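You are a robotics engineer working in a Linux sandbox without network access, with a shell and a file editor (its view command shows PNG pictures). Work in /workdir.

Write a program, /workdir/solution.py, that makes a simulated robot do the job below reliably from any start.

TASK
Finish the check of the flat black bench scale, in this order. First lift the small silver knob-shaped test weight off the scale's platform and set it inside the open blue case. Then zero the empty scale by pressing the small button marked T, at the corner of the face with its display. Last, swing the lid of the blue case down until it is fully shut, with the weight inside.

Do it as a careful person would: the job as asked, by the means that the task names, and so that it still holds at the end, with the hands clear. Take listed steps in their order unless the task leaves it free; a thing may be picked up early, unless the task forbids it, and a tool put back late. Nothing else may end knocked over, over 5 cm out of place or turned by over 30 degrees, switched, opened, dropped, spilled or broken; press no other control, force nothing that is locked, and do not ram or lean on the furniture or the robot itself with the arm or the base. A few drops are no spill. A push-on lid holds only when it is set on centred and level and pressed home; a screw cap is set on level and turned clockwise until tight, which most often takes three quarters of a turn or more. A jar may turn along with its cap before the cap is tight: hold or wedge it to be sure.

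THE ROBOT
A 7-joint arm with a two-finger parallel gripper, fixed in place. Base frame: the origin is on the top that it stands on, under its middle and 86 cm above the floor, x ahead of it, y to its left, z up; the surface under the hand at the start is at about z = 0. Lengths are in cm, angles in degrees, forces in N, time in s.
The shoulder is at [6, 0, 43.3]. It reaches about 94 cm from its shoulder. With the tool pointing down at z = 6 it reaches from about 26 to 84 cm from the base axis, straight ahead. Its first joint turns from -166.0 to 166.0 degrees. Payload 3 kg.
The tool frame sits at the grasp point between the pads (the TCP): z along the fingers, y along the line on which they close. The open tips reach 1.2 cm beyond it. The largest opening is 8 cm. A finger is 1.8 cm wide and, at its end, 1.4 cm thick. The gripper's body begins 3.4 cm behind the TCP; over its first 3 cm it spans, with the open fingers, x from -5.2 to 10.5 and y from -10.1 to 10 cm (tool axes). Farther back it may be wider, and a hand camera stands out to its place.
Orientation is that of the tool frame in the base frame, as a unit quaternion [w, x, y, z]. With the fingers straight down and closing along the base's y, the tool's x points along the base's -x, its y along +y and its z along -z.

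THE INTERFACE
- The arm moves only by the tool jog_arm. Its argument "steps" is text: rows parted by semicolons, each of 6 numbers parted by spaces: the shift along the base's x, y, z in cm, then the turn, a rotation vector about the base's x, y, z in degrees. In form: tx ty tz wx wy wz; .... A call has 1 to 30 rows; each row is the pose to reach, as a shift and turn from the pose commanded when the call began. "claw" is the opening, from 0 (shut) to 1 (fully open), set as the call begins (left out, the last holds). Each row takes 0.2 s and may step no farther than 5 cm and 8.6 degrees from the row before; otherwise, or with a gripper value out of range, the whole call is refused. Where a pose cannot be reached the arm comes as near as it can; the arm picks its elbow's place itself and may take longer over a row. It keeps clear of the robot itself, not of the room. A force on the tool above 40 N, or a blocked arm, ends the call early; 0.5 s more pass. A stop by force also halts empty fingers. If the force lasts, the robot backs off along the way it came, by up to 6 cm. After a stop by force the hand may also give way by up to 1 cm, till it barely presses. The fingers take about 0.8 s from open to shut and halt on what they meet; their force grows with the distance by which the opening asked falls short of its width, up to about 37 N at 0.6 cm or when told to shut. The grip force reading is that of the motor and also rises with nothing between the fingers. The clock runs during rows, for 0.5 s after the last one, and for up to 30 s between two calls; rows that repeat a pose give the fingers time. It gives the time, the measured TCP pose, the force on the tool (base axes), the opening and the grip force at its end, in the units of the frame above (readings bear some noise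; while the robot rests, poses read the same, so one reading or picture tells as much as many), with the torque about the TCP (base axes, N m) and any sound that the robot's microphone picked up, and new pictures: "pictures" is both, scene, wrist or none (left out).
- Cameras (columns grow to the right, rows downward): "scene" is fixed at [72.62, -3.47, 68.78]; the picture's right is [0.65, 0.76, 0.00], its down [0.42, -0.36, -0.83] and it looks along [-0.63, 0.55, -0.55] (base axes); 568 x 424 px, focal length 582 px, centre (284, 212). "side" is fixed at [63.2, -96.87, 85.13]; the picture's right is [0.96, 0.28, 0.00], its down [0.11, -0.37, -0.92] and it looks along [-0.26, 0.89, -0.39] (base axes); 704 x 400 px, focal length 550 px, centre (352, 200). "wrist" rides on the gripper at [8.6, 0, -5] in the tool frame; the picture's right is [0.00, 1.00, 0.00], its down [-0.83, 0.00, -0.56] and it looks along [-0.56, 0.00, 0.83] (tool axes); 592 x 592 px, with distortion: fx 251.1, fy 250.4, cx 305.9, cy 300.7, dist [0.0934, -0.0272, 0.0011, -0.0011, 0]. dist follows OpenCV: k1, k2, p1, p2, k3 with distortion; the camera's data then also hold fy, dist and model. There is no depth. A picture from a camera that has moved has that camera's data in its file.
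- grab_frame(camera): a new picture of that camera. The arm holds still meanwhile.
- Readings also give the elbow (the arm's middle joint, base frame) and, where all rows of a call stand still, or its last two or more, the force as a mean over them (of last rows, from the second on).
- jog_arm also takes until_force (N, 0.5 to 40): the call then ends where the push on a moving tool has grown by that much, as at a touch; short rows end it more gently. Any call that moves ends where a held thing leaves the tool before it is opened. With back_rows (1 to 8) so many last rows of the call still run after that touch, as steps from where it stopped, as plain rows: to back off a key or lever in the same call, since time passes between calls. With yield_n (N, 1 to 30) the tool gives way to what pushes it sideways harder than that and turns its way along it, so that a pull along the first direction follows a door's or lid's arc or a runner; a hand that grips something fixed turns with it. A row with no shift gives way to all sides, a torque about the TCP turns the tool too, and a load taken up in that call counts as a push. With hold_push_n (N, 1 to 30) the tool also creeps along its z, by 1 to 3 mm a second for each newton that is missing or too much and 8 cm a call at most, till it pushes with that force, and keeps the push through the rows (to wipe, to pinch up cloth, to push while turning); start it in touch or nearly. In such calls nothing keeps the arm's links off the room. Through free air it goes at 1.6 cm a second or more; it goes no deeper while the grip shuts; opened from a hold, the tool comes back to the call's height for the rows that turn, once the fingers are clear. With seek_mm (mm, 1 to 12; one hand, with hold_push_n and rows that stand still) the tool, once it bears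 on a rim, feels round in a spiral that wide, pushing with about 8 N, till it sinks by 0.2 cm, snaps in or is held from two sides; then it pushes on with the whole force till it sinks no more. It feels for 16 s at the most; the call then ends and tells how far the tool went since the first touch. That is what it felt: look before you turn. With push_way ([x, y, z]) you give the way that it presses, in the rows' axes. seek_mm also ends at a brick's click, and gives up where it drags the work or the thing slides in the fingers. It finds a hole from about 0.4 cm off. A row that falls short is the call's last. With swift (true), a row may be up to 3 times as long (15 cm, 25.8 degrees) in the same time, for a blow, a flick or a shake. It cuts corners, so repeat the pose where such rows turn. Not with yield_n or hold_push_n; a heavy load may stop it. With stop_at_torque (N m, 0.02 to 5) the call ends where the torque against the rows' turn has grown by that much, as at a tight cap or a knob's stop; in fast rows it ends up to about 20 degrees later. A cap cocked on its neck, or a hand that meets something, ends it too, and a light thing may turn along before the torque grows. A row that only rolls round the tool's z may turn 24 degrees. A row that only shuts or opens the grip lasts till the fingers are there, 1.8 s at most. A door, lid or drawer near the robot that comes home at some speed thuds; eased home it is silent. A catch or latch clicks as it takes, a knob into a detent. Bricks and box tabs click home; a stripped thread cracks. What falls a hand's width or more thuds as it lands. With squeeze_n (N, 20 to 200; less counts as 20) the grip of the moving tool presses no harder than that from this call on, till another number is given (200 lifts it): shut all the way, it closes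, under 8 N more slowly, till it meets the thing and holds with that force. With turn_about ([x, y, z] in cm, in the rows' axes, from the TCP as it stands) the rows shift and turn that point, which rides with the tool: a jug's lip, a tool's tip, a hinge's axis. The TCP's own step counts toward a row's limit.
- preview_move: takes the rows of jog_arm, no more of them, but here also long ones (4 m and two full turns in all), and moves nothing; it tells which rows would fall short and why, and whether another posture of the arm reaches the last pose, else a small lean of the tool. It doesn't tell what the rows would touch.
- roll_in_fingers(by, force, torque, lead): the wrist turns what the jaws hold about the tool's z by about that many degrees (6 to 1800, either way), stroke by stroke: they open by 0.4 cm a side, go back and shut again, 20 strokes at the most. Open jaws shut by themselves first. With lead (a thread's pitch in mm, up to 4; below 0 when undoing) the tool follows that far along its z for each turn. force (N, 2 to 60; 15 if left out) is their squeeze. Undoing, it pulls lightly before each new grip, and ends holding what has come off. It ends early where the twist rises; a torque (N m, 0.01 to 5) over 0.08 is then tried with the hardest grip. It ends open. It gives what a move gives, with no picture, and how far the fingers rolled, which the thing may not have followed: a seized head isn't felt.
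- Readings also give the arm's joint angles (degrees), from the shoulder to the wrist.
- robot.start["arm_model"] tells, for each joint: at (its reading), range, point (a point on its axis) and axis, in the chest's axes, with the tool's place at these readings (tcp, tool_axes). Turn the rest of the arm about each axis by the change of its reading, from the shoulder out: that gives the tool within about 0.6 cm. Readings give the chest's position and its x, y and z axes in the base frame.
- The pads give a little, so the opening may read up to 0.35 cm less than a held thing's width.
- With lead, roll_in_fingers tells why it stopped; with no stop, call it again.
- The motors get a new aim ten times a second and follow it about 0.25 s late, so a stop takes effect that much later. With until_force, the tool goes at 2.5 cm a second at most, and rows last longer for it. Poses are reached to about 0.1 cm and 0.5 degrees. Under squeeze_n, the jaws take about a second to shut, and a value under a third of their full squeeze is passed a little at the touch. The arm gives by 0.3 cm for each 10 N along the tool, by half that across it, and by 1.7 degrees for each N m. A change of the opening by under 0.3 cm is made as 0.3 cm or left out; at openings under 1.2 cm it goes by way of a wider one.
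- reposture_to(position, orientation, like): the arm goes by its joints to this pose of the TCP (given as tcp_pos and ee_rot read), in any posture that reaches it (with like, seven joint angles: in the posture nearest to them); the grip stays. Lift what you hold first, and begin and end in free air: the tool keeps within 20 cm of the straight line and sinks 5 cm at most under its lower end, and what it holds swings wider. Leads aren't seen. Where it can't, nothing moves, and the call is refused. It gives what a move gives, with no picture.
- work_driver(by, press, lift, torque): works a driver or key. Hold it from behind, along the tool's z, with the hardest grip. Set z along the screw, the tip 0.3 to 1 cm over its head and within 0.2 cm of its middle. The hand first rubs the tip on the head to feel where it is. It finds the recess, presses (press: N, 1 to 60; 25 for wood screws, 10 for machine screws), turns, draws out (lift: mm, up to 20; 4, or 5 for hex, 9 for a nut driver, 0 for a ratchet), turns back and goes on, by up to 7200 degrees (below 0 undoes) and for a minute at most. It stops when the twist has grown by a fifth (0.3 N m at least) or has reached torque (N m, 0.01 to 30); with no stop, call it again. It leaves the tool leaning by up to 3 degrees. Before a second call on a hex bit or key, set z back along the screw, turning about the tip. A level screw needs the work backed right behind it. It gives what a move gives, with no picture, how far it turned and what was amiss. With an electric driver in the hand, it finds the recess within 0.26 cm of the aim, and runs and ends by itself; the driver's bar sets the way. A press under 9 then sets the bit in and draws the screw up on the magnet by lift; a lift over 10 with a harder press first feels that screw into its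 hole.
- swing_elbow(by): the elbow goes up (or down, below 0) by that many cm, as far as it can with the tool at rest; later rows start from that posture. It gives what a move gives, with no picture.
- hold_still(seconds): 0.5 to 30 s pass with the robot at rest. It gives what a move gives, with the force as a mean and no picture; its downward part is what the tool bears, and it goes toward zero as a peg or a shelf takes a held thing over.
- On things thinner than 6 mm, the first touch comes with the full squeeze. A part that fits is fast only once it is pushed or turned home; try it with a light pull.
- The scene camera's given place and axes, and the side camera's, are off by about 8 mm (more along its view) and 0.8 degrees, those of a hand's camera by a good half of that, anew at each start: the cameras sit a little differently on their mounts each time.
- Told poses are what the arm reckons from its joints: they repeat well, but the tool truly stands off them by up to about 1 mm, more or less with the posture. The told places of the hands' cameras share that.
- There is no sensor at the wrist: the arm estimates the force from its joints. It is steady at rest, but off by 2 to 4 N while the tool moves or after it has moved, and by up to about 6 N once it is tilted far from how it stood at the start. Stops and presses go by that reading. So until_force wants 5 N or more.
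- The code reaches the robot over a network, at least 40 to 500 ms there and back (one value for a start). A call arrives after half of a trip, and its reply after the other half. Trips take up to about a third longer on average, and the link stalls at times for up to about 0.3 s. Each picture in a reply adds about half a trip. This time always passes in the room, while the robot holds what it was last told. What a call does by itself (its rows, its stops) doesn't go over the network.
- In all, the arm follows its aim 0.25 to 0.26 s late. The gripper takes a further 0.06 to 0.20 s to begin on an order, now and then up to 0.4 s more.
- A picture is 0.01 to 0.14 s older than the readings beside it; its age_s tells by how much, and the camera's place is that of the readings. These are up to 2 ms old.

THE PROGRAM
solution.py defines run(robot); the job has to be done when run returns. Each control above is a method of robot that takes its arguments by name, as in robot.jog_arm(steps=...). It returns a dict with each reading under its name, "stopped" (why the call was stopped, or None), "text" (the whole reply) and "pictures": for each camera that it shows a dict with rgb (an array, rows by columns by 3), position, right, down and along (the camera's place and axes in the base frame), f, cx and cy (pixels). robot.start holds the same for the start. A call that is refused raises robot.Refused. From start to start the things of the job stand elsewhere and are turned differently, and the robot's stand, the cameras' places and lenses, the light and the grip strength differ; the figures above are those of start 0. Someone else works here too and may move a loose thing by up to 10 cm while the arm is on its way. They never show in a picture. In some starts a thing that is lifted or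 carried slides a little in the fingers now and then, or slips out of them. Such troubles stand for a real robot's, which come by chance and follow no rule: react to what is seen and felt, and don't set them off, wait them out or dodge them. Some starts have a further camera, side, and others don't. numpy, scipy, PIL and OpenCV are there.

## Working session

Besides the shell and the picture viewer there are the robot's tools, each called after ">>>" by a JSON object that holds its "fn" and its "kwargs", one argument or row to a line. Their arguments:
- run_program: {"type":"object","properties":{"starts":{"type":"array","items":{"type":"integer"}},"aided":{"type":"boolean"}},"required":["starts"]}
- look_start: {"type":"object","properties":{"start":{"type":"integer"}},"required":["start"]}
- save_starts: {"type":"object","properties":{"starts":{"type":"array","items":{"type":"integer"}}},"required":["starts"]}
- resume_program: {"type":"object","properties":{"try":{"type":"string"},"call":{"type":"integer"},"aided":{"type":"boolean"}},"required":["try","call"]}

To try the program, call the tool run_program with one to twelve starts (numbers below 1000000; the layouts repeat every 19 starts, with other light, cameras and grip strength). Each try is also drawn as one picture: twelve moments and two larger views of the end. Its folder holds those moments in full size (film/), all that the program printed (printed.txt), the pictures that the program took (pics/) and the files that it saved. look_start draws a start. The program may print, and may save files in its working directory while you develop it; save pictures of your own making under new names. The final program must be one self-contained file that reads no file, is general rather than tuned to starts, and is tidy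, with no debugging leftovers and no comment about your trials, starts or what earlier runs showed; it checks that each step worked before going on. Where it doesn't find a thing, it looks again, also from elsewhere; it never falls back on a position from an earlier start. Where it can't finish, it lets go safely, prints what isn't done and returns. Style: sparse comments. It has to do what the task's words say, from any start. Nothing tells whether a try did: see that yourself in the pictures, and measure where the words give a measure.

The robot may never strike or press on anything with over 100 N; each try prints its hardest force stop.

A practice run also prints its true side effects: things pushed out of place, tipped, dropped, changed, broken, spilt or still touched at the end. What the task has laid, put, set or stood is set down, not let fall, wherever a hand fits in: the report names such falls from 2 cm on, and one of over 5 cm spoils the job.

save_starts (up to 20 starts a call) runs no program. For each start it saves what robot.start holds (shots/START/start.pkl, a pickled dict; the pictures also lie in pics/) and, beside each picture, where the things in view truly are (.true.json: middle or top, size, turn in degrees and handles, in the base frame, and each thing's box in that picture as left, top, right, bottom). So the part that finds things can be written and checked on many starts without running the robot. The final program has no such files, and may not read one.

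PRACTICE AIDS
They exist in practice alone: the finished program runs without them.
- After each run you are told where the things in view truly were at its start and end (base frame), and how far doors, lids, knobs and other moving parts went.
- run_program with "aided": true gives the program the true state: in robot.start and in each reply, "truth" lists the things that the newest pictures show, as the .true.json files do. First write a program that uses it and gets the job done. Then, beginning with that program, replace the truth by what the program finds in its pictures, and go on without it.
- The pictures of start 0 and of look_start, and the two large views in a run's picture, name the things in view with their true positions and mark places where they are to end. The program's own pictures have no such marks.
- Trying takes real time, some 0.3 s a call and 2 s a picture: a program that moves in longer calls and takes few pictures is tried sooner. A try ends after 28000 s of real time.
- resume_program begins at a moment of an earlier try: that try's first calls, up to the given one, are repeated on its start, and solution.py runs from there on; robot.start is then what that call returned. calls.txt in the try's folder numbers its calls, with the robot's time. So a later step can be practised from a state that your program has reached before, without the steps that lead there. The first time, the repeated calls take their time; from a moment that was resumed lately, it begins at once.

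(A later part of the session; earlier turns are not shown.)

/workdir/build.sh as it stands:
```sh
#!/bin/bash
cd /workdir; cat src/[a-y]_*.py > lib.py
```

```bash
cd /workdir && cat src/e_plan.py; cat dev.py t_plan.py
```

```text
def shortfall(value, wanted):
    return np.maximum(wanted - value, 0.0)


def raised(pose, by):
    return np.asarray(pose) + np.multiply.outer(by, [0.0, 0.0, 1.0, 0.0, 0.0, 0.0])


def at_height(pose, z):
    return raised(pose, z - np.asarray(pose)[..., 2])


class Planner:
    """Chooses poses and ways that keep the arm off the things and the walls."""

    def __init__(self, arm):
        self.arm = arm
        self.scale = self.case = None
        self.edges = []

    def things(self):
        hulls = [] if self.scale is None else [to_world(self.scale, SCALE_HULL)]
        return hulls + ([] if self.case is None else list(case_hulls(self.case)))

    def distances(self, points, lid=None):
        z = points[..., 2]
        found = [z, prism_distance(box_distance(points[..., :2] - STAND_MIDDLE, STAND_HALF), z, 0.0, STAND_TOP)]
        found += [prism_distance(np.hypot(points[..., 0] - x, points[..., 1] - y) - r, z, 0.0, top)
                  for x, y, r, top in POSTS]
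        if self.scale is not None:
            flat = box_distance(to_local(self.scale, points)[..., :2], SCALE_HALF, 2.0)
            found.append(prism_distance(flat, z, 0.0, SCALE_TOP))
        if self.case is not None:
            local = to_local(self.case, points)
            flat = box_distance(local[..., :2], [10.5, 6.9], 2.3)
            found.append(prism_distance(np.abs(flat + 0.3) - 0.4, z, 0.0, CASE_RIM + 0.1))
            local = swing(local, -(self.case[3] if lid is None else lid)) - HINGE * UP
            flat = box_distance(local[..., :2], [9.4, 5.7], 1.2)
            shell = np.maximum(prism_distance(flat, local[..., 2], -1.0, 1.9) - 1.1, -local[..., 2])
            found += [shell, box_distance(local - [0.0, -7.0, 0.65], [3.1, 0.45, 0.5])]
        return np.minimum.reduce(found)

    def wall_gap(self, centres, radii):
        """A wall stands beyond the bench's edge and beyond all that is on the bench; how far is not known."""
        gap = np.full(len(centres), 50.0)
        for normal, offset, walled in self.edges:
            if walled:
                limit = max([offset + 1.0] + [(hull @ normal).max() for hull in self.things()])
                gap = np.minimum(gap, (limit - centres @ normal - radii).min(axis=1))
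        return gap

    def risk(self, centres, radii, lid=None, touching=False):
        """0 where all is well clear, about HIT where something would be touched."""
        fingers = 2 * len(FINGER_SPHERES)
        moving = len(radii) if len(radii) < len(hand_spheres(0)) + 12 else None
        keep = np.ones(len(radii), bool)
        keep[:fingers] = not touching
        if moving is None:
            keep[len(hand_spheres(0)):len(hand_spheres(0)) + 4] = False
        gap = (self.distances(centres[:, keep], lid) - radii[keep]).min(axis=1)
        wall = self.wall_gap(centres, radii)
        self.last = gap, wall
        return 2.0 * shortfall(gap, 2.2) ** 2 + 30.0 * shortfall(gap, 0.5) + 0.5 * shortfall(wall, 1.5) ** 2

    def cost(self, poses, opening, lid=None, touching=False, seed=None):
        q, room = self.arm.solve(poses, seed)
        return self.risk(*self.arm.spheres(q, opening), lid, touching) + 0.4 * shortfall(room, 6.0) ** 2 + 100.0 * (room < 1)

    def yaws(self, poses):
        """The poses with their yaws brought into the wrist's range."""
        poses = np.array(poses, float).reshape(-1, 6)
        middle = self.arm.bearing(poses) - self.arm.limits[6].mean()
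        poses[:, 3] = middle + wrap(poses[:, 3] - middle)
        return poses

    def from_above(self, poses, opening, heights=(0.0, 3.0, 6.0, 10.0, 14.0)):
        """The cost of coming straight down to each pose, with the fingers free to touch at the end."""
        return np.max([self.cost(raised(poses, h), opening, touching=h < 4) for h in heights], axis=0)

    def reaches(self, point, leans):
        poses = self.yaws([[*point, yaw, *lean] for yaw in np.arange(0.0, 360.0, 15.0) for lean in leans])
        return poses, 0.012 * np.abs(poses[:, 3] - self.arm.bearing(poses)) + 0.08 * np.linalg.norm(poses[:, 4:], axis=1)

    def set_down(self, pitches, grip):
        """For each pitch of the tool, the best pose to set the weight down in, and its cost."""
        options = np.array(list(itertools.product((-5.5, -3, 0, 3, 5.5), (-2.6, -1.3, 0, 1.3, 2.6), range(0, 360, 12), pitches)))
        points = to_world(self.case, np.column_stack([options[:, :2], np.full(len(options), CASE_FLOOR + grip)]))
        poses = self.yaws(np.column_stack([points, self.case[2] + 90 + options[:, 2], 0 * options[:, 3], options[:, 3]]))
        cost = (options[:, 0] / 6) ** 2 + (options[:, 1] / 2.5) ** 2 + 0.08 * np.abs(options[:, 3])
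        spheres = hand_spheres(RELEASE)
        centres = place_spheres(poses[:, :3], tool_axes(poses), spheres)
        cost += 4.0 * shortfall((self.distances(centres[:, :2 * len(FINGER_SPHERES)] + UP) - 1.0).min(axis=1), 1.0)
        rough = cost + self.risk(centres, spheres[:, 3], touching=True)
        best = {}
        for pitch in pitches:
            some = np.argsort(np.where(options[:, 3] == pitch, rough, np.inf))[:150]
            total = cost[some] + self.from_above(poses[some], RELEASE)
            best[pitch] = poses[some[total.argmin()]], total.min()
        return best

    def pick_and_set(self, point, grip, yaws=None):
        """The poses in which to take the weight and to set it down; both lean alike."""
        places = self.set_down((0.0, -8.0, 8.0, 15.0), grip)
        poses, cost = self.reaches(point, [(0.0, pitch) for pitch in places])
        if yaws is not None:
            poses = self.yaws([[*point, yaw, 0.0, pitch] for yaw in yaws for pitch in places])
            cost = np.zeros(len(poses))
        cost += self.from_above(poses, PICK_OPENING)
        cost += [places[p[5]][1] + 0.01 * abs(p[3] - places[p[5]][0][3]) for p in poses]
        pick = poses[cost.argmin()]
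        debug('pick', pick, 'place', places[pick[5]], cost.min())
        return pick, places[pick[5]][0], cost.min()

    def press(self, point):
        """A pose in which the lowest part of the shut fingertips meets the point."""
        poses, cost = self.reaches(point, [(0, 0), (0, 8), (0, -8), (0, 16), (0, -16), (0, 24), (0, -24)])
        lowest = np.column_stack([0.6 * np.sign(poses[:, 5]) * -1, 0 * cost, TIP + 0 * cost])
        poses[:, :3] -= (tool_axes(poses) @ lowest[..., None])[..., 0]
        cost += self.from_above(poses, 0.0)
        debug('press', poses[cost.argmin()], cost.min())
        return poses[cost.argmin()], cost.min()

    def lid_edge(self, along, angle):
        """The axis of the rounded edge between the lid's top and its front."""
        local = np.multiply.outer(along, [1.0, 0.0, 0.0]) + [0.0, -5.6, HINGE[2] + 1.9]
        return to_world(self.case, swing(local, angle))

    def hook(self):
        """A pose with the shut fingertips behind the lid's top edge, the edge's point there, and the cost."""
        options = [(along, yaw, lean, way) for along in (-7.0, -3.5, 0.0, 3.5, 7.0) for yaw in range(0, 360, 15)
                   for lean, way in [(0, 0)] + list(itertools.product((12, 24, 34, 44), (-50, -25, 0, 25, 50)))]
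        along, yaw, lean, way = np.array(options).T
        skew = np.radians(way - yaw)
        poses = np.column_stack([self.lid_edge(along, self.case[3]), self.case[2] + 90 + yaw,
                                 lean * np.sin(skew), -lean * np.cos(skew)])
        axes, hinge = tool_axes(poses), turn(UP, self.case[2])[:, 0]
        inward = axes[..., 2] - np.outer(axes[..., 2] @ hinge, hinge)
        inward /= np.linalg.norm(inward, axis=1, keepdims=True)
        behind = np.cross(hinge, inward)
        spheres = hand_spheres(0.0)
        offsets = place_spheres(0 * inward, axes, spheres)
        tips, radii = offsets[:, :8], spheres[:8, 3]
        front = ((tips @ behind[..., None])[..., 0] - radii).min(axis=1)
        lead = offsets[np.arange(len(poses)), ((offsets[:, :4] @ behind[..., None])[..., 0]).argmin(axis=1)]
        poses[:, :3] += behind * (1.1 + HOOK_GAP - front)[:, None] + inward * (HOOK_DEPTH - (lead * inward).sum(axis=1))[:, None]
        poses[:, :3] -= np.outer(lead @ hinge, hinge)
        poses = self.yaws(poses)
        cost = 0.04 * lean + (lean / 30) ** 4 + 0.01 * np.abs(way) + (along / 7) ** 2
        rough = cost + self.risk(poses[:, None, :3] + offsets, spheres[:, 3], touching=True)
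        some = np.argsort(rough)[:400]
        poses, along, edge = poses[some], along[some], self.lid_edge(along[some], self.case[3])
        risks = [self.cost(self.drawn_back(poses, 5.0), 0.0)]
        for angle in np.linspace(self.case[3], LID_TIPS, 4):
            swept = poses + np.pad(self.lid_edge(along, angle) - edge, ((0, 0), (0, 3)))
            risks.append(self.cost(swept, 0.0, lid=angle, touching=True))
        cost = cost[some] + np.max(risks, axis=0)
        debug('hook', options[some[cost.argmin()]], poses[cost.argmin()], cost.min())
        return poses[cost.argmin()], along[cost.argmin()], cost.min()

    @staticmethod
    def drawn_back(poses, by):
        return poses - by * np.concatenate([tool_axes(poses)[..., 2], 0 * poses[..., :3]], axis=-1)

    def home(self, z=SURVEY_HEIGHT):
        """A pose over the things that are known, on the robot's side of the case."""
        places = [place[:2] for place in (self.scale, self.case) if place is not None]
        middle = np.mean(places, axis=0)
        if self.scale is None:
            middle -= 14.0 * middle / np.linalg.norm(middle)
        elif self.case is not None:
            middle = 0.6 * self.scale[:2] + 0.4 * self.case[:2]
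        return np.array([*middle, z, self.arm.bearing(middle), 0.0, 0.0])

    def way_cost(self, way, opening):
        poses = between(way, 2.5, 10.0)
        cost = self.cost(poses, opening)
        return cost.max() + cost.mean() + 0.03 * len(poses)

    def route(self, start, goal, opening):
        """A way for a hand in free air: straight, or up and over, or by the middle of the bench."""
        ways = [[start, goal]]
        for z in (16.0, CLEAR_HEIGHT, SURVEY_HEIGHT + 2):
            up, over = at_height(start, max(start[2], z)), at_height(goal, max(goal[2], z))
            ways += [[start, up, over, goal]]
            for pose in (up, over):
                ways += [[start, up, np.r_[self.home(max(z, pose[2]))[:3], pose[3:]], over, goal]]
            ways += [[start, up, np.r_[self.home(z)[:3], start[3], 0, 0], np.r_[self.home(z)[:3], goal[3], 0, 0], over, goal]]
        costs = [self.way_cost(way, opening) for way in ways]
        debug('route', np.argmin(costs), min(costs))
        return ways[np.argmin(costs)]

    def carry_route(self, start, goal):
        """A level way round the lid, so that the weight stays low, unless going over it is much safer."""
        spheres = np.vstack([hand_spheres(1.5), [0.0, 0.0, 1.8, 1.0]])

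        def toll(poses):
            cost = 1.0 + self.risk(place_spheres(poses[:, :3], tool_axes(poses), spheres), spheres[:, 3])
            cost += 5.0 * (np.abs(self.arm.bearing(poses) - poses[:, 3] - self.arm.limits[6].mean()) > 158)
            return cost + sum(0.5 * shortfall(offset - poses[:, :3] @ normal, 7.0) for normal, offset, _ in self.edges)

        def price(way):
            poses = between(way, 1.0, 5.0)
            return (toll(poses[1:]) * np.linalg.norm(np.diff(poses, axis=0) * [1, 1, 1, 0.1, 0, 0], axis=1)).sum()

        ends = np.array([start, goal])[:, [0, 1, 3]]
        steps, margin = np.array([2.0, 2.0, 15.0]), np.array([22.0, 22.0, 95.0])
        ticks = [np.arange(*span) for span in zip(ends.min(axis=0) - margin, ends.max(axis=0) + margin, steps)]
        nodes = np.stack(np.meshgrid(*ticks, indexing="ij"), axis=-1)
        index = np.arange(nodes.size // 3).reshape(nodes.shape[:3])
        poses = np.tile(start, (index.size, 1))
        poses[:, [0, 1, 3]] = nodes.reshape(-1, 3)
        tolls, links = toll(poses), []
        for move in itertools.product((-1, 0, 1), repeat=3):
            if move > (0, 0, 0):
                a, b = (index[tuple(slice(max(s * m, 0), n + min(s * m, 0)) for m, n in zip(move, index.shape))].ravel()
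                        for s in (1, -1))
                links.append(((tolls[a] + tolls[b]) * np.linalg.norm(move * steps * [1, 1, 0.1]), a, b))
        lengths, a, b = (np.concatenate(column) for column in zip(*links))
        first, node = (np.linalg.norm((nodes.reshape(-1, 3) - end) / steps, axis=1).argmin() for end in ends)
        _, previous = dijkstra(sparse.coo_matrix((lengths, (a, b)), (index.size,) * 2), directed=False, indices=first,
                               return_predecessors=True)
        chain = [goal]
        while node != first:
            node = previous[node]
            chain.insert(0, poses[node])
        chain[:1] = [start] if len(chain) > 1 else [start, goal]
        low, i = [start], 0
        while i < len(chain) - 1:
            i = next(j for j in range(len(chain) - 1, i, -1)
                     if j == i + 1 or price([chain[i], chain[j]]) < 1.03 * price(chain[i:j + 1]))
            low.append(chain[i])
        high = self.route(start, goal, 1.5)
        debug('carry', len(low), self.way_cost(low, 1.5), self.way_cost(high, 1.5))
        return low if self.way_cost(low, 1.5) < self.way_cost(high, 1.5) + 6.0 else high

    def joint_route(self, start, goal):
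        """Postures from start to goal along which the tool stays near its straight line and clear of the room."""
        count = int(np.abs(goal - start)[:6].max() / 18.0)
        line = np.linspace(start, goal, count + 2)
        if count < 2:
            return line[-1:]
        ends = self.arm.forward(line[[0, -1]])[0][6][0]

        def strain(inner):
            q = np.vstack([start, inner.reshape(-1, 7), goal])
            position, axes = self.arm.forward(q)[0][6]
            centres, radii = self.arm.spheres(q, 8.0)
            return np.concatenate([np.diff(q, axis=0).ravel() / 10, np.diff(position, axis=0).ravel() / 2,
                                   (position - np.linspace(*ends, len(q))).ravel() / 6, 4 * (axes[..., 2] + UP).ravel(),
                                   np.sqrt(self.risk(centres, radii + 3.0))])

        low, high = (np.tile(bound, count) for bound in (self.arm.limits + [4.0, -4.0]).T)
        inner = least_squares(strain, np.clip(line[1:-1].ravel(), low + 0.1, high - 0.1), bounds=(low, high), max_nfev=40).x
        return np.vstack([inner.reshape(-1, 7), goal])

import pickle, json, glob, numpy as np, cv2
def load(i):
    s=pickle.load(open(f'/workdir/shots/{i}/start.pkl','rb'))
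    T={}
    for f in glob.glob(f'/workdir/shots/{i}/pics/*.true.json'):
        for t in json.load(open(f))['things']:
            if t['name']=='lunch box' and 'top' in t: t['centre']=t['top']
            T[t['name']]=t
    if 'tint scale' not in T:
        b=T['tint scale tare button']['centre']; T['tint scale']={'centre':[b[0]-9.95,b[1]+2.2,.9],'yaw':45.}
    return s,T
def proj(p,P):
    d=P-p['position']; z=d@p['along']; z=np.where(z>0.5,z,np.nan)
    x=d@p['right']/z; y=d@p['down']/z
    if 'dist' in p:
        k1,k2,p1,p2,k3=p['dist']; r2=x*x+y*y; k=1+k1*r2+k2*r2*r2+k3*r2**3
        k=np.where(r2<3,k,np.nan)
        x,y=x*k+2*p1*x*y+p2*(r2+2*x*x),y*k+p1*(r2+2*y*y)+2*p2*x*y
    return np.stack([p['cx']+p['f']*x,p['cy']+p.get('fy',p['f'])*y],-1)
def ortho(p,c,yaw,ur,vr,res,z=0):
    u,v=np.meshgrid(np.arange(ur[0],ur[1],res),np.arange(vr[1],vr[0],-res))
    a=np.radians(yaw); P=np.stack([c[0]+u*np.cos(a)-v*np.sin(a),c[1]+u*np.sin(a)+v*np.cos(a),u*0+z],-1)
    uv=np.nan_to_num(proj(p,P),nan=-10).astype(np.float32)
    return cv2.remap(p['rgb'],uv[...,0],uv[...,1],cv2.INTER_LINEAR)
def mkviews(L,arm,replies,errors=None):
    errors={} if errors is None else errors; V=[]; q=None
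    for r in replies:
        if 'joint angles' in r: q=r['joint angles']; w=r['grip_width']
        for n,p in r.get('pictures',{}).items():
            c,rad=arm.spheres(np.array(q),w,camera=n!='wrist')
            V.append(L.View(n,p,errors.setdefault(n,np.zeros(6)),c[0],rad))
    return V,errors
def truths(T):
    return np.array([*T['tint scale']['centre'][:2],T['tint scale']['yaw']]),np.array([*T['lunch box']['centre'][:2],np.degrees(np.arctan2(*(-np.array(T['lunch box lid']['axis'][1::-1])))),T['lunch box lid']['now']])
def draw(L,v,scale,case,S=2):
    im=cv2.resize(np.uint8(np.clip(v.rgb[:,:,::-1]*1.4*(.6+.4*v.free[...,None]),0,255)),None,fx=S,fy=S,interpolation=cv2.INTER_CUBIC)
    o=[]
    if scale is not None: o+=list(L.scale_outlines(v,scale,case))
    if case is not None: o+=list(L.case_outlines(v,case))
    for _,_,P,_,_ in o:
        for u in v.project(P):
            if np.isfinite(u).all(): cv2.circle(im,tuple(np.int32((u+.5)*S)),1,(0,255,255),-1)
    return im
np.set_printoptions(precision=2,suppress=True,linewidth=200)
from dev import *; import lib as L, time, sys
def tg(P,poses,op,lid=None,touching=True):
    q,room=P.arm.solve(np.atleast_2d(poses)); c,r=P.arm.spheres(q,op); P.risk(c,r,lid,touching); l=L.to_local(P.scale,c)
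    return '[gap %.1f wall %.1f room %.0f]'%(P.last[0].min(),min((40.7-l[...,0]-r).min(),(27.3-l[...,1]-r).min()),room.min())
def setup(i):
    s,T=load(i); arm=L.Arm(s); ts,tc=truths(T); P=L.Planner(arm); P.scale,P.case=ts,tc
    R=L.turn(L.UP,ts[2]); c=np.r_[ts[:2],0]
    P.edges=[(R[:,0],R[:,0]@c+35.2,True),(R[:,1],R[:,1]@c+25.1,True),(-R[:,1],-R[:,1]@c+28.5,False)]
    return s,T,P
def plan(P,k,name):
    t=time.time(); tc=P.case.copy()
    pick,place,c=P.pick_and_set(k,L.GRIP_HEIGHT)
    z=L.CASE_RIM+L.CARRY_CLEARANCE+L.GRIP_HEIGHT
    way=P.carry_route(L.at_height(pick,z),L.at_height(place,z))
    pr,c2=P.press(L.to_world(P.scale,L.BUTTON)); h,al,c3=P.hook()
    sw=[tg(P,h+np.r_[P.lid_edge(al,a)-P.lid_edge(al,105),0,0,0],0,a) for a in (105,52)]
    print(name,'pick p%.0f'%pick[5],tg(P,pick,6),'place',L.to_local(tc,place[:3])[:2],'%.0f'%L.wrap(place[3]-tc[2]-90),tg(P,place,3.6),'%.0f'%c,'carry',len(way),'z%.0f'%max(w[2] for w in way),tg(P,L.between(way),1.5,touching=False),
      '\n     press p%.0f'%pr[5],tg(P,pr,0),'hook',al,'%.0f'%L.wrap(h[3]-tc[2]-90),h[4:].round(),*sw,'%.0f'%c3,'t%.0f'%(time.time()-t))
if __name__=='__main__':
  for i in map(int,sys.argv[1:]):
    s,T,P=setup(i); plan(P,np.r_[T['cabinet knob']['centre'][:2],1.8+L.GRIP_HEIGHT],i)
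    if i in(1,7):
        t=time.time(); q0=np.array(s['joint angles']); Q=P.joint_route(q0,P.arm.solve(P.home()+[0,0,0,75,0,0])[0][0]); Q=np.vstack([q0,Q]); D=np.vstack([np.linspace(a,b,4) for a,b in zip(Q,Q[1:])]); c,r=P.arm.spheres(D,8); l=L.to_local(P.scale,c)
        print(np.c_[Q,P.arm.forward(Q)[0][6][0]].round(),(l[...,1]+r).max(),(l[0,:,1]+r).max(),time.time()-t)
```

```bash
cd /workdir && cat exp_head.py; echo ------; cat solution.py | tail -60; cat t_start.py; cat tile.py; ls runs runs/*; cat shots/0/pics/000_scene.true.json | head -150
```

```text
import numpy as np, pickle
from scipy.spatial.transform import Rotation as Rot
class X:
    def __init__(s,robot):
        s.r=robot; st=robot.start; s.p=np.array(st['tcp_pos']); s.R=Rot.from_quat(st['ee_rot'],scalar_first=True); s.log=[]; s.T={}; s.upd(st)
    def upd(s,r):
        for t in r.get('truth',[]): s.T[t['name']]=t
    def go(s,p,yaw,tilt=0,step=3,**kw):
        R=Rot.from_euler('z',yaw,degrees=True)*Rot.from_euler('y',180+tilt,degrees=True)
        d=np.array(p)-s.p; w=(R*s.R.inv()).as_rotvec(degrees=True)
        n=min(30,int(max(np.linalg.norm(d)/step,np.linalg.norm(w)/7,1))+1)
        r=s.r.jog_arm(steps=';'.join(' '.join(f'{x:.3f}' for x in np.r_[d,w]*(k+1)/n) for k in range(n)),**kw)
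        s.p=np.array(p,float);s.R=R
        if r['stopped']: s.p=np.array(r['tcp_pos'])
        s.upd(r); s.log.append(r)
        extra=[k for k in r if k not in('text','t','tcp_pos','ee_rot','ft_force','torque','grip_width','gripper_force','joint angles','elbow','chest position','chest axes','truth','pictures','stopped') and 'joints allow' not in k]
        print(np.round(p,1),yaw,tilt,'|',r['tcp_pos'],r['ft_force'],r['grip_width'],r['stopped'],'lid',s.T['lunch box lid']['now'],s.T['lunch box lid']['pivot'],{k:r[k] for k in extra})
        return r
    def save(s): pickle.dump(s.log,open('log.pkl','wb'))
------
import numpy as np, pickle
from scipy.spatial.transform import Rotation as Rot
class X:
    def __init__(s,robot):
        s.r=robot; st=robot.start; s.p=np.array(st['tcp_pos']); s.R=Rot.from_quat(st['ee_rot'],scalar_first=True); s.log=[]; s.T={}; s.upd(st)
    def upd(s,r):
        for t in r.get('truth',[]): s.T[t['name']]=t
    def go(s,p,yaw,tilt=0,step=3,**kw):
        R=Rot.from_euler('z',yaw,degrees=True)*Rot.from_euler('y',180+tilt,degrees=True)
        d=np.array(p)-s.p; w=(R*s.R.inv()).as_rotvec(degrees=True)
        n=min(30,int(max(np.linalg.norm(d)/step,np.linalg.norm(w)/7,1))+1)
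        r=s.r.jog_arm(steps=';'.join(' '.join(f'{x:.3f}' for x in np.r_[d,w]*(k+1)/n) for k in range(n)),**kw)
        s.p=np.array(p,float);s.R=R
        if r['stopped']: s.p=np.array(r['tcp_pos'])
        s.upd(r); s.log.append(r)
        extra=[k for k in r if k not in('text','t','tcp_pos','ee_rot','ft_force','torque','grip_width','gripper_force','joint angles','elbow','chest position','chest axes','truth','pictures','stopped') and 'joints allow' not in k]
        print(np.round(p,1),yaw,tilt,'|',r['tcp_pos'],r['ft_force'],r['grip_width'],r['stopped'],'lid',s.T['lunch box lid']['now'],s.T['lunch box lid']['pivot'],{k:r[k] for k in extra})
        return r
    def save(s): pickle.dump(s.log,open('log.pkl','wb'))
def run(robot):
    x=X(robot); go=x.go
    k=np.array(x.T['cabinet knob']['centre']); c=x.T['lunch box']; c=np.array(c.get('top',c.get('centre')))
    m=(k+c)/2; az=np.degrees(np.arctan2(m[1],m[0]-6))
    def j(r): print('    ',r['joint angles'],r['elbow'])
    j(robot.start)
    j(go([m[0],m[1],36],0,pictures='both'))
    r=robot.swing_elbow(by=40); j(r); x.log.append(r)
    r=robot.swing_elbow(by=40); j(r); x.log.append(r)
    j(go([m[0],m[1],30],az,pictures='both'))
    j(go([m[0],m[1],30],az+90,pictures='both'))
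    x.log.append(robot.grab_frame(camera='side'))
    j(go([m[0],m[1],30],az,pictures='none'))
    j(go([m[0],m[1],30],az-90,pictures='both'))
    j(go([m[0],m[1],30],az,pictures='none'))
    go([k[0],k[1],24],az)
    go([k[0],k[1],10],az,pictures='both')
    for z in (5.4,5.0,4.6,4.3,4.0,3.8):
        go([k[0],k[1],z],az,claw=.6); go([k[0],k[1],z],az,claw=0,pictures='wrist' if z==4.6 else 'none'); go([k[0],k[1],z],az,claw=.6)
    go([k[0],k[1],24],az)
    x.save()
from dev import *; import lib as L, time, sys
for i in map(int,sys.argv[1:]):
    s,T=load(i); arm=L.Arm(s); t0=time.time(); V,E=mkviews(L,arm,[s]); ts,tc=truths(T)
    V=[v for v in V if v.name!='side']
    sc=L.search_scale(V); t1=time.time(); ca=L.search_case(V,105.); t2=time.time()
    d=lambda a,b: None if a is None else L.wrap(a-b)
    print(i,d(sc,ts),d(ca,tc),end=' | ')
    sc,ca,Q=L.refine(V,sc,ca,calibrate=E); t3=time.time()
    print(d(sc,ts),d(ca,tc),{k:(round(float(a),2),int(b)) for k,(a,b) in Q.items()},np.round([t1-t0,t2-t1,t3-t2],1))
import sys, cv2, numpy as np
out=sys.argv[1]; n=int(sys.argv[2]); W=int(sys.argv[3]); ims=[]
for f in sys.argv[4:]:
    im=cv2.imread(f); sc=W/im.shape[1]; im=cv2.resize(im,(W,int(im.shape[0]*sc)),interpolation=cv2.INTER_AREA if sc<1 else cv2.INTER_CUBIC)
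    cv2.putText(im,f[-32:],(3,14),0,0.42,(0,255,255),1); ims.append(im)
H=max(i.shape[0] for i in ims); ims=[np.pad(i,((0,H-i.shape[0]),(0,0),(0,0))) for i in ims]
while len(ims)%n: ims.append(ims[0]*0)
cv2.imwrite(out,np.vstack([np.hstack(ims[k:k+n]) for k in range(0,len(ims),n)]))
runs:
002_start2
003_start2
004_start1
004_start12
004_start7

runs/002_start2:
calls.txt
film
film.png
log.pkl
pics
printed.txt
solution.py

runs/003_start2:
calls.txt
film
film.png
log.pkl
pics
printed.txt
solution.py

runs/004_start1:
calls.txt
film
film.png
log.pkl
pics
printed.txt
solution.py

runs/004_start12:
calls.txt
film
film.png
log.pkl
pics
printed.txt
solution.py

runs/004_start7:
calls.txt
film
film.png
log.pkl
pics
printed.txt
solution.py
{"time_s": 0.0, "things": [{"name": "cabinet knob", "centre": [7.8, 45.7, 3.2], "size": [3.2, 3.0, 2.7], "yaw": 87.0, "tilt": 0, "foot_top_z": [1.8, 4.5], "box": [245, 261, 262, 281]}, {"name": "lunch box", "top": [33.4, 58.3, 0.4], "size": [18.2, 11.0], "yaw": 97.0}, {"name": "tint scale tare button", "centre": [25.4, 38.0, 1.9], "handles": [[25.4, 38.0, 2.1]], "moves": "slides", "axis": [0.0, 0.0, -1.0], "now": -0.0, "shut_open": [0.0, 0.2], "box": [280, 348, 292, 357]}, {"name": "lunch box lid", "centre": [22.3, 56.9, 11.0], "handles": [[22.1, 56.9, 18.1]], "moves": "turns", "axis": [0.12, -0.99, 0.0], "pivot": [26.3, 57.4, 4.5], "now": 105.0, "shut_open": [0.0, 105.0], "box": [315, 192, 408, 314]}, {"name": "tint scale", "centre": [15.4, 40.2, 0.9], "size": [17.0, 22.0, 1.8], "yaw": 45.0, "tilt": 0, "foot_top_z": [0.0, 1.8], "box": [195, 269, 309, 367]}, {"name": "electrical tape roll", "centre": [28.3, 28.3, 1.0], "size": [6.0, 5.7, 1.9], "yaw": -135.0, "tilt": 0, "foot_top_z": [0.0, 1.9], "box": [226, 381, 269, 424]}]}
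```

View /workdir/start0/pics/000_scene.png

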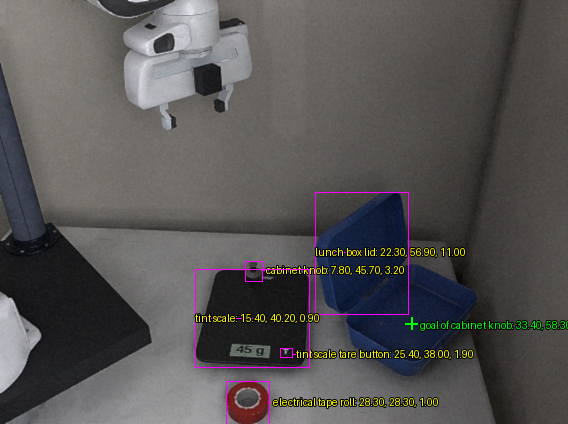

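View /workdir/start0/pics/000_side.png

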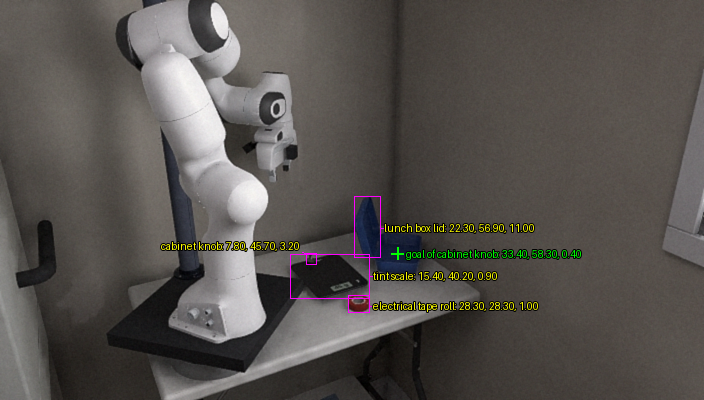

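```bash
cd /workdir && python tile.py v/all.png 5 380 $(for i in $(seq 0 18); do echo shots/$i/pics/000_scene.png; done) && ./build.sh && (python t_plan.py 0 1 2 3 4 5 6 7 8 > v/a.txt & python t_plan.py 9 10 11 12 13 14 15 16 17 18 > v/b.txt; wait; cat v/a.txt v/b.txt)
```

```text
0 pick p-8 [gap 4.2 wall 10.3 room 24] place [0. 0.] -0 [gap 1.7 wall 5.8 room 42] 3 carry 6 z8 [gap 1.6 wall 5.8 room 26] 
     press p0 [gap 3.8 wall 25.7 room 32] hook 0.0 0 [ 0. -0.] [gap 2.4 wall 8.7 room 55] [gap 2.6 wall 8.6 room 61] 0 t1
1 pick p0 [gap 5.6 wall 10.8 room 23] place [0. 0.] 0 [gap 2.1 wall 14.2 room 49] 0 carry 2 z8 [gap 2.7 wall 10.8 room 19] 
     press p0 [gap 3.8 wall 24.5 room 30] hook 3.5 0 [  0. -34.] [gap 1.7 wall 4.5 room 28] [gap 2.5 wall 15.9 room 16] 5 t1
[[  21.   96.  123.  145.  -65.  113. -190.   -7.   33.   42.]
 [   5.   82.  117.  146.  -58.  104. -175.   -2.   34.   39.]
 [  -3.   63.  109.  141.  -48.   93. -157.    3.   36.   36.]
 [  -3.   42.   97.  135.  -36.   83. -141.    7.   39.   32.]
 [   8.   20.   78.  131.  -23.   74. -124.   11.   42.   30.]
 [  27.    7.   53.  135.  -13.   60. -108.   16.   43.   28.]
 [  47.    2.   26.  140.   -6.   47.  -91.   20.   43.   28.]
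 [  68.    2.    0.  143.    0.   35.  -75.   24.   43.   27.]] 24.173708093610987 24.14942528424551 1.655242681503296
2 pick p0 [gap 3.3 wall 21.9 room 18] place [-3.  0.] 0 [gap 1.9 wall 6.1 room 48] 1 carry 2 z8 [gap 2.5 wall 6.1 room 14] 
     press p0 [gap 4.7 wall 24.8 room 22] hook 0.0 0 [ 0. -0.] [gap 2.4 wall 4.2 room 62] [gap 2.6 wall 3.9 room 55] 0 t1
3 pick p-8 [gap 2.7 wall 22.1 room 21] place [-3. -0.] -12 [gap 1.7 wall 5.5 room 45] 4 carry 6 z8 [gap 1.4 wall 5.5 room 23] 
     press p-16 [gap 3.1 wall 26.5 room 7] hook 0.0 0 [ 0. -0.] [gap 2.4 wall 16.8 room 43] [gap 2.6 wall 7.4 room 61] 0 t1
4 pick p0 [gap 5.3 wall 17.4 room 39] place [0. 0.] 0 [gap 2.1 wall 5.9 room 32] 1 carry 2 z8 [gap 2.7 wall 5.9 room 32] 
     press p0 [gap 4.8 wall 25.7 room 32] hook 3.5 0 [ 0. -0.] [gap 2.4 wall 1.4 room 45] [gap 2.6 wall 6.8 room 35] 1 t1
5 pick p-8 [gap 4.0 wall 22.7 room 13] place [0. 0.] -24 [gap 1.9 wall 6.4 room 28] 3 carry 7 z8 [gap 1.7 wall 3.1 room 16] 
     press p-16 [gap 3.3 wall 24.7 room 6] hook 0.0 -15 [ 0. -0.] [gap 2.0 wall 18.7 room 11] [gap 2.2 wall 10.0 room 17] 0 t1
6 pick p8 [gap 5.5 wall 19.1 room 26] place [ 0.  -1.3] 144 [gap 1.5 wall 5.1 room 42] 4 carry 7 z8 [gap 1.1 wall 5.1 room 23] 
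     press p0 [gap 2.2 wall 25.7 room 32] hook 0.0 0 [ 0. -0.] [gap 2.4 wall 19.1 room 34] [gap 2.6 wall 7.6 room 41] 0 t1
7 pick p8 [gap 5.5 wall 10.0 room 15] place [0. 0.] 0 [gap 1.8 wall 6.6 room 50] 2 carry 2 z8 [gap 2.7 wall 6.6 room 11] 
     press p0 [gap 4.8 wall 23.7 room 19] hook 7.0 0 [-14. -31.] [gap 2.2 wall 1.6 room 21] [gap 2.5 wall 12.9 room 8] 9 t1
[[ 18. -55.  49. 164.  43.  66.  31.  19.  28.  35.]
 [ 20. -36.  31. 165.  27.  52.  -4.  27.  24.  33.]
 [ 21. -20.  15. 161.  13.  42. -40.  35.  20.  30.]
 [ 24.  -6.   0. 154.   0.  33. -75.  44.  17.  27.]] 25.35729758914266 25.35729758914266 0.11706662178039551
8 pick p0 [gap 5.5 wall 22.6 room 27] place [0. 0.] 0 [gap 2.1 wall 8.4 room 46] 0 carry 2 z8 [gap 2.7 wall 8.4 room 24] 
     press p0 [gap 4.8 wall 24.5 room 30] hook -3.5 0 [ 0. -0.] [gap 2.4 wall 2.4 room 48] [gap 2.6 wall 9.6 room 63] 1 t1
9 pick p0 [gap 5.6 wall 15.1 room 23] place [0. 0.] 0 [gap 2.1 wall 9.5 room 46] 0 carry 2 z8 [gap 2.7 wall 9.5 room 19] 
     press p0 [gap 4.8 wall 25.7 room 32] hook -3.5 0 [  0. -34.] [gap 1.7 wall -1.2 room 32] [gap 2.5 wall 10.2 room 18] 10 t1
10 pick p0 [gap 5.3 wall 10.7 room 37] place [0. 0.] 0 [gap 2.1 wall 14.6 room 50] 1 carry 2 z8 [gap 2.7 wall 10.7 room 34] 
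     press p0 [gap 3.0 wall 24.5 room 30] hook 7.0 15 [ -6. -23.] [gap 2.2 wall 5.7 room 36] [gap 2.7 wall 16.4 room 24] 2 t1
11 pick p8 [gap 5.5 wall 15.5 room 31] place [ 0.  -1.3] -144 [gap 1.5 wall 6.4 room 46] 3 carry 3 z8 [gap 1.6 wall 6.4 room 28] 
     press p-16 [gap 2.2 wall 24.0 room 8] hook 0.0 -0 [ 0. -0.] [gap 2.4 wall 21.1 room 16] [gap 2.6 wall 9.8 room 19] 0 t1
12 pick p0 [gap 5.5 wall 21.9 room 30] place [0. 0.] 0 [gap 2.1 wall 7.8 room 29] 1 carry 2 z8 [gap 2.7 wall 7.8 room 26] 
     press p0 [gap 4.8 wall 25.7 room 32] hook 3.5 0 [ 0. -0.] [gap 2.4 wall 4.8 room 43] [gap 2.6 wall 10.0 room 33] 0 t1
13 pick p0 [gap 5.5 wall 8.6 room 29] place [0. 0.] 0 [gap 2.1 wall 4.1 room 44] 0 carry 2 z8 [gap 2.7 wall 4.1 room 26] 
     press p0 [gap 4.7 wall 24.8 room 22] hook 3.5 0 [  0. -34.] [gap 1.7 wall -1.0 room 37] [gap 2.5 wall 8.1 room 27] 10 t1
14 pick p-8 [gap 3.9 wall 21.7 room 21] place [-3. -0.] -24 [gap 1.5 wall 5.4 room 41] 4 carry 4 z8 [gap 1.6 wall 5.4 room 25] 
     press p0 [gap 4.8 wall 25.7 room 32] hook 0.0 0 [ 0. -0.] [gap 2.4 wall 7.9 room 53] [gap 2.6 wall 6.4 room 59] 0 t1
15 pick p0 [gap 5.6 wall 22.4 room 27] place [0. 0.] 0 [gap 2.1 wall 4.7 room 45] 0 carry 2 z8 [gap 2.7 wall 4.7 room 24] 
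     press p0 [gap 4.8 wall 25.7 room 32] hook -3.5 0 [ 0. -0.] [gap 2.4 wall 3.8 room 55] [gap 2.6 wall 7.5 room 61] 0 t1
16 pick p8 [gap 1.7 wall 15.3 room 39] place [-0.  -1.3] 144 [gap 1.5 wall 5.3 room 44] 4 carry 6 z8 [gap 1.5 wall 5.3 room 36] 
     press p0 [gap 2.0 wall 24.5 room 30] hook 0.0 0 [ 0. -0.] [gap 2.4 wall 19.3 room 30] [gap 2.6 wall 7.8 room 32] 0 t1
17 pick p0 [gap 4.3 wall 23.2 room 17] place [0. 0.] 0 [gap 2.1 wall 6.2 room 48] 1 carry 2 z8 [gap 2.7 wall 6.2 room 13] 
     press p0 [gap 4.2 wall 24.5 room 30] hook -3.5 0 [ 0. -0.] [gap 2.4 wall 3.3 room 60] [gap 2.6 wall 7.6 room 55] 0 t1
18 pick p8 [gap 5.2 wall 17.3 room 27] place [-0.  -1.3] 144 [gap 1.5 wall 4.1 room 41] 3 carry 8 z8 [gap 1.3 wall 4.1 room 23] 
     press p0 [gap 4.7 wall 24.8 room 22] hook 0.0 0 [ 0. -0.] [gap 2.4 wall 9.1 room 35] [gap 2.6 wall 5.8 room 40] 0 t1
```

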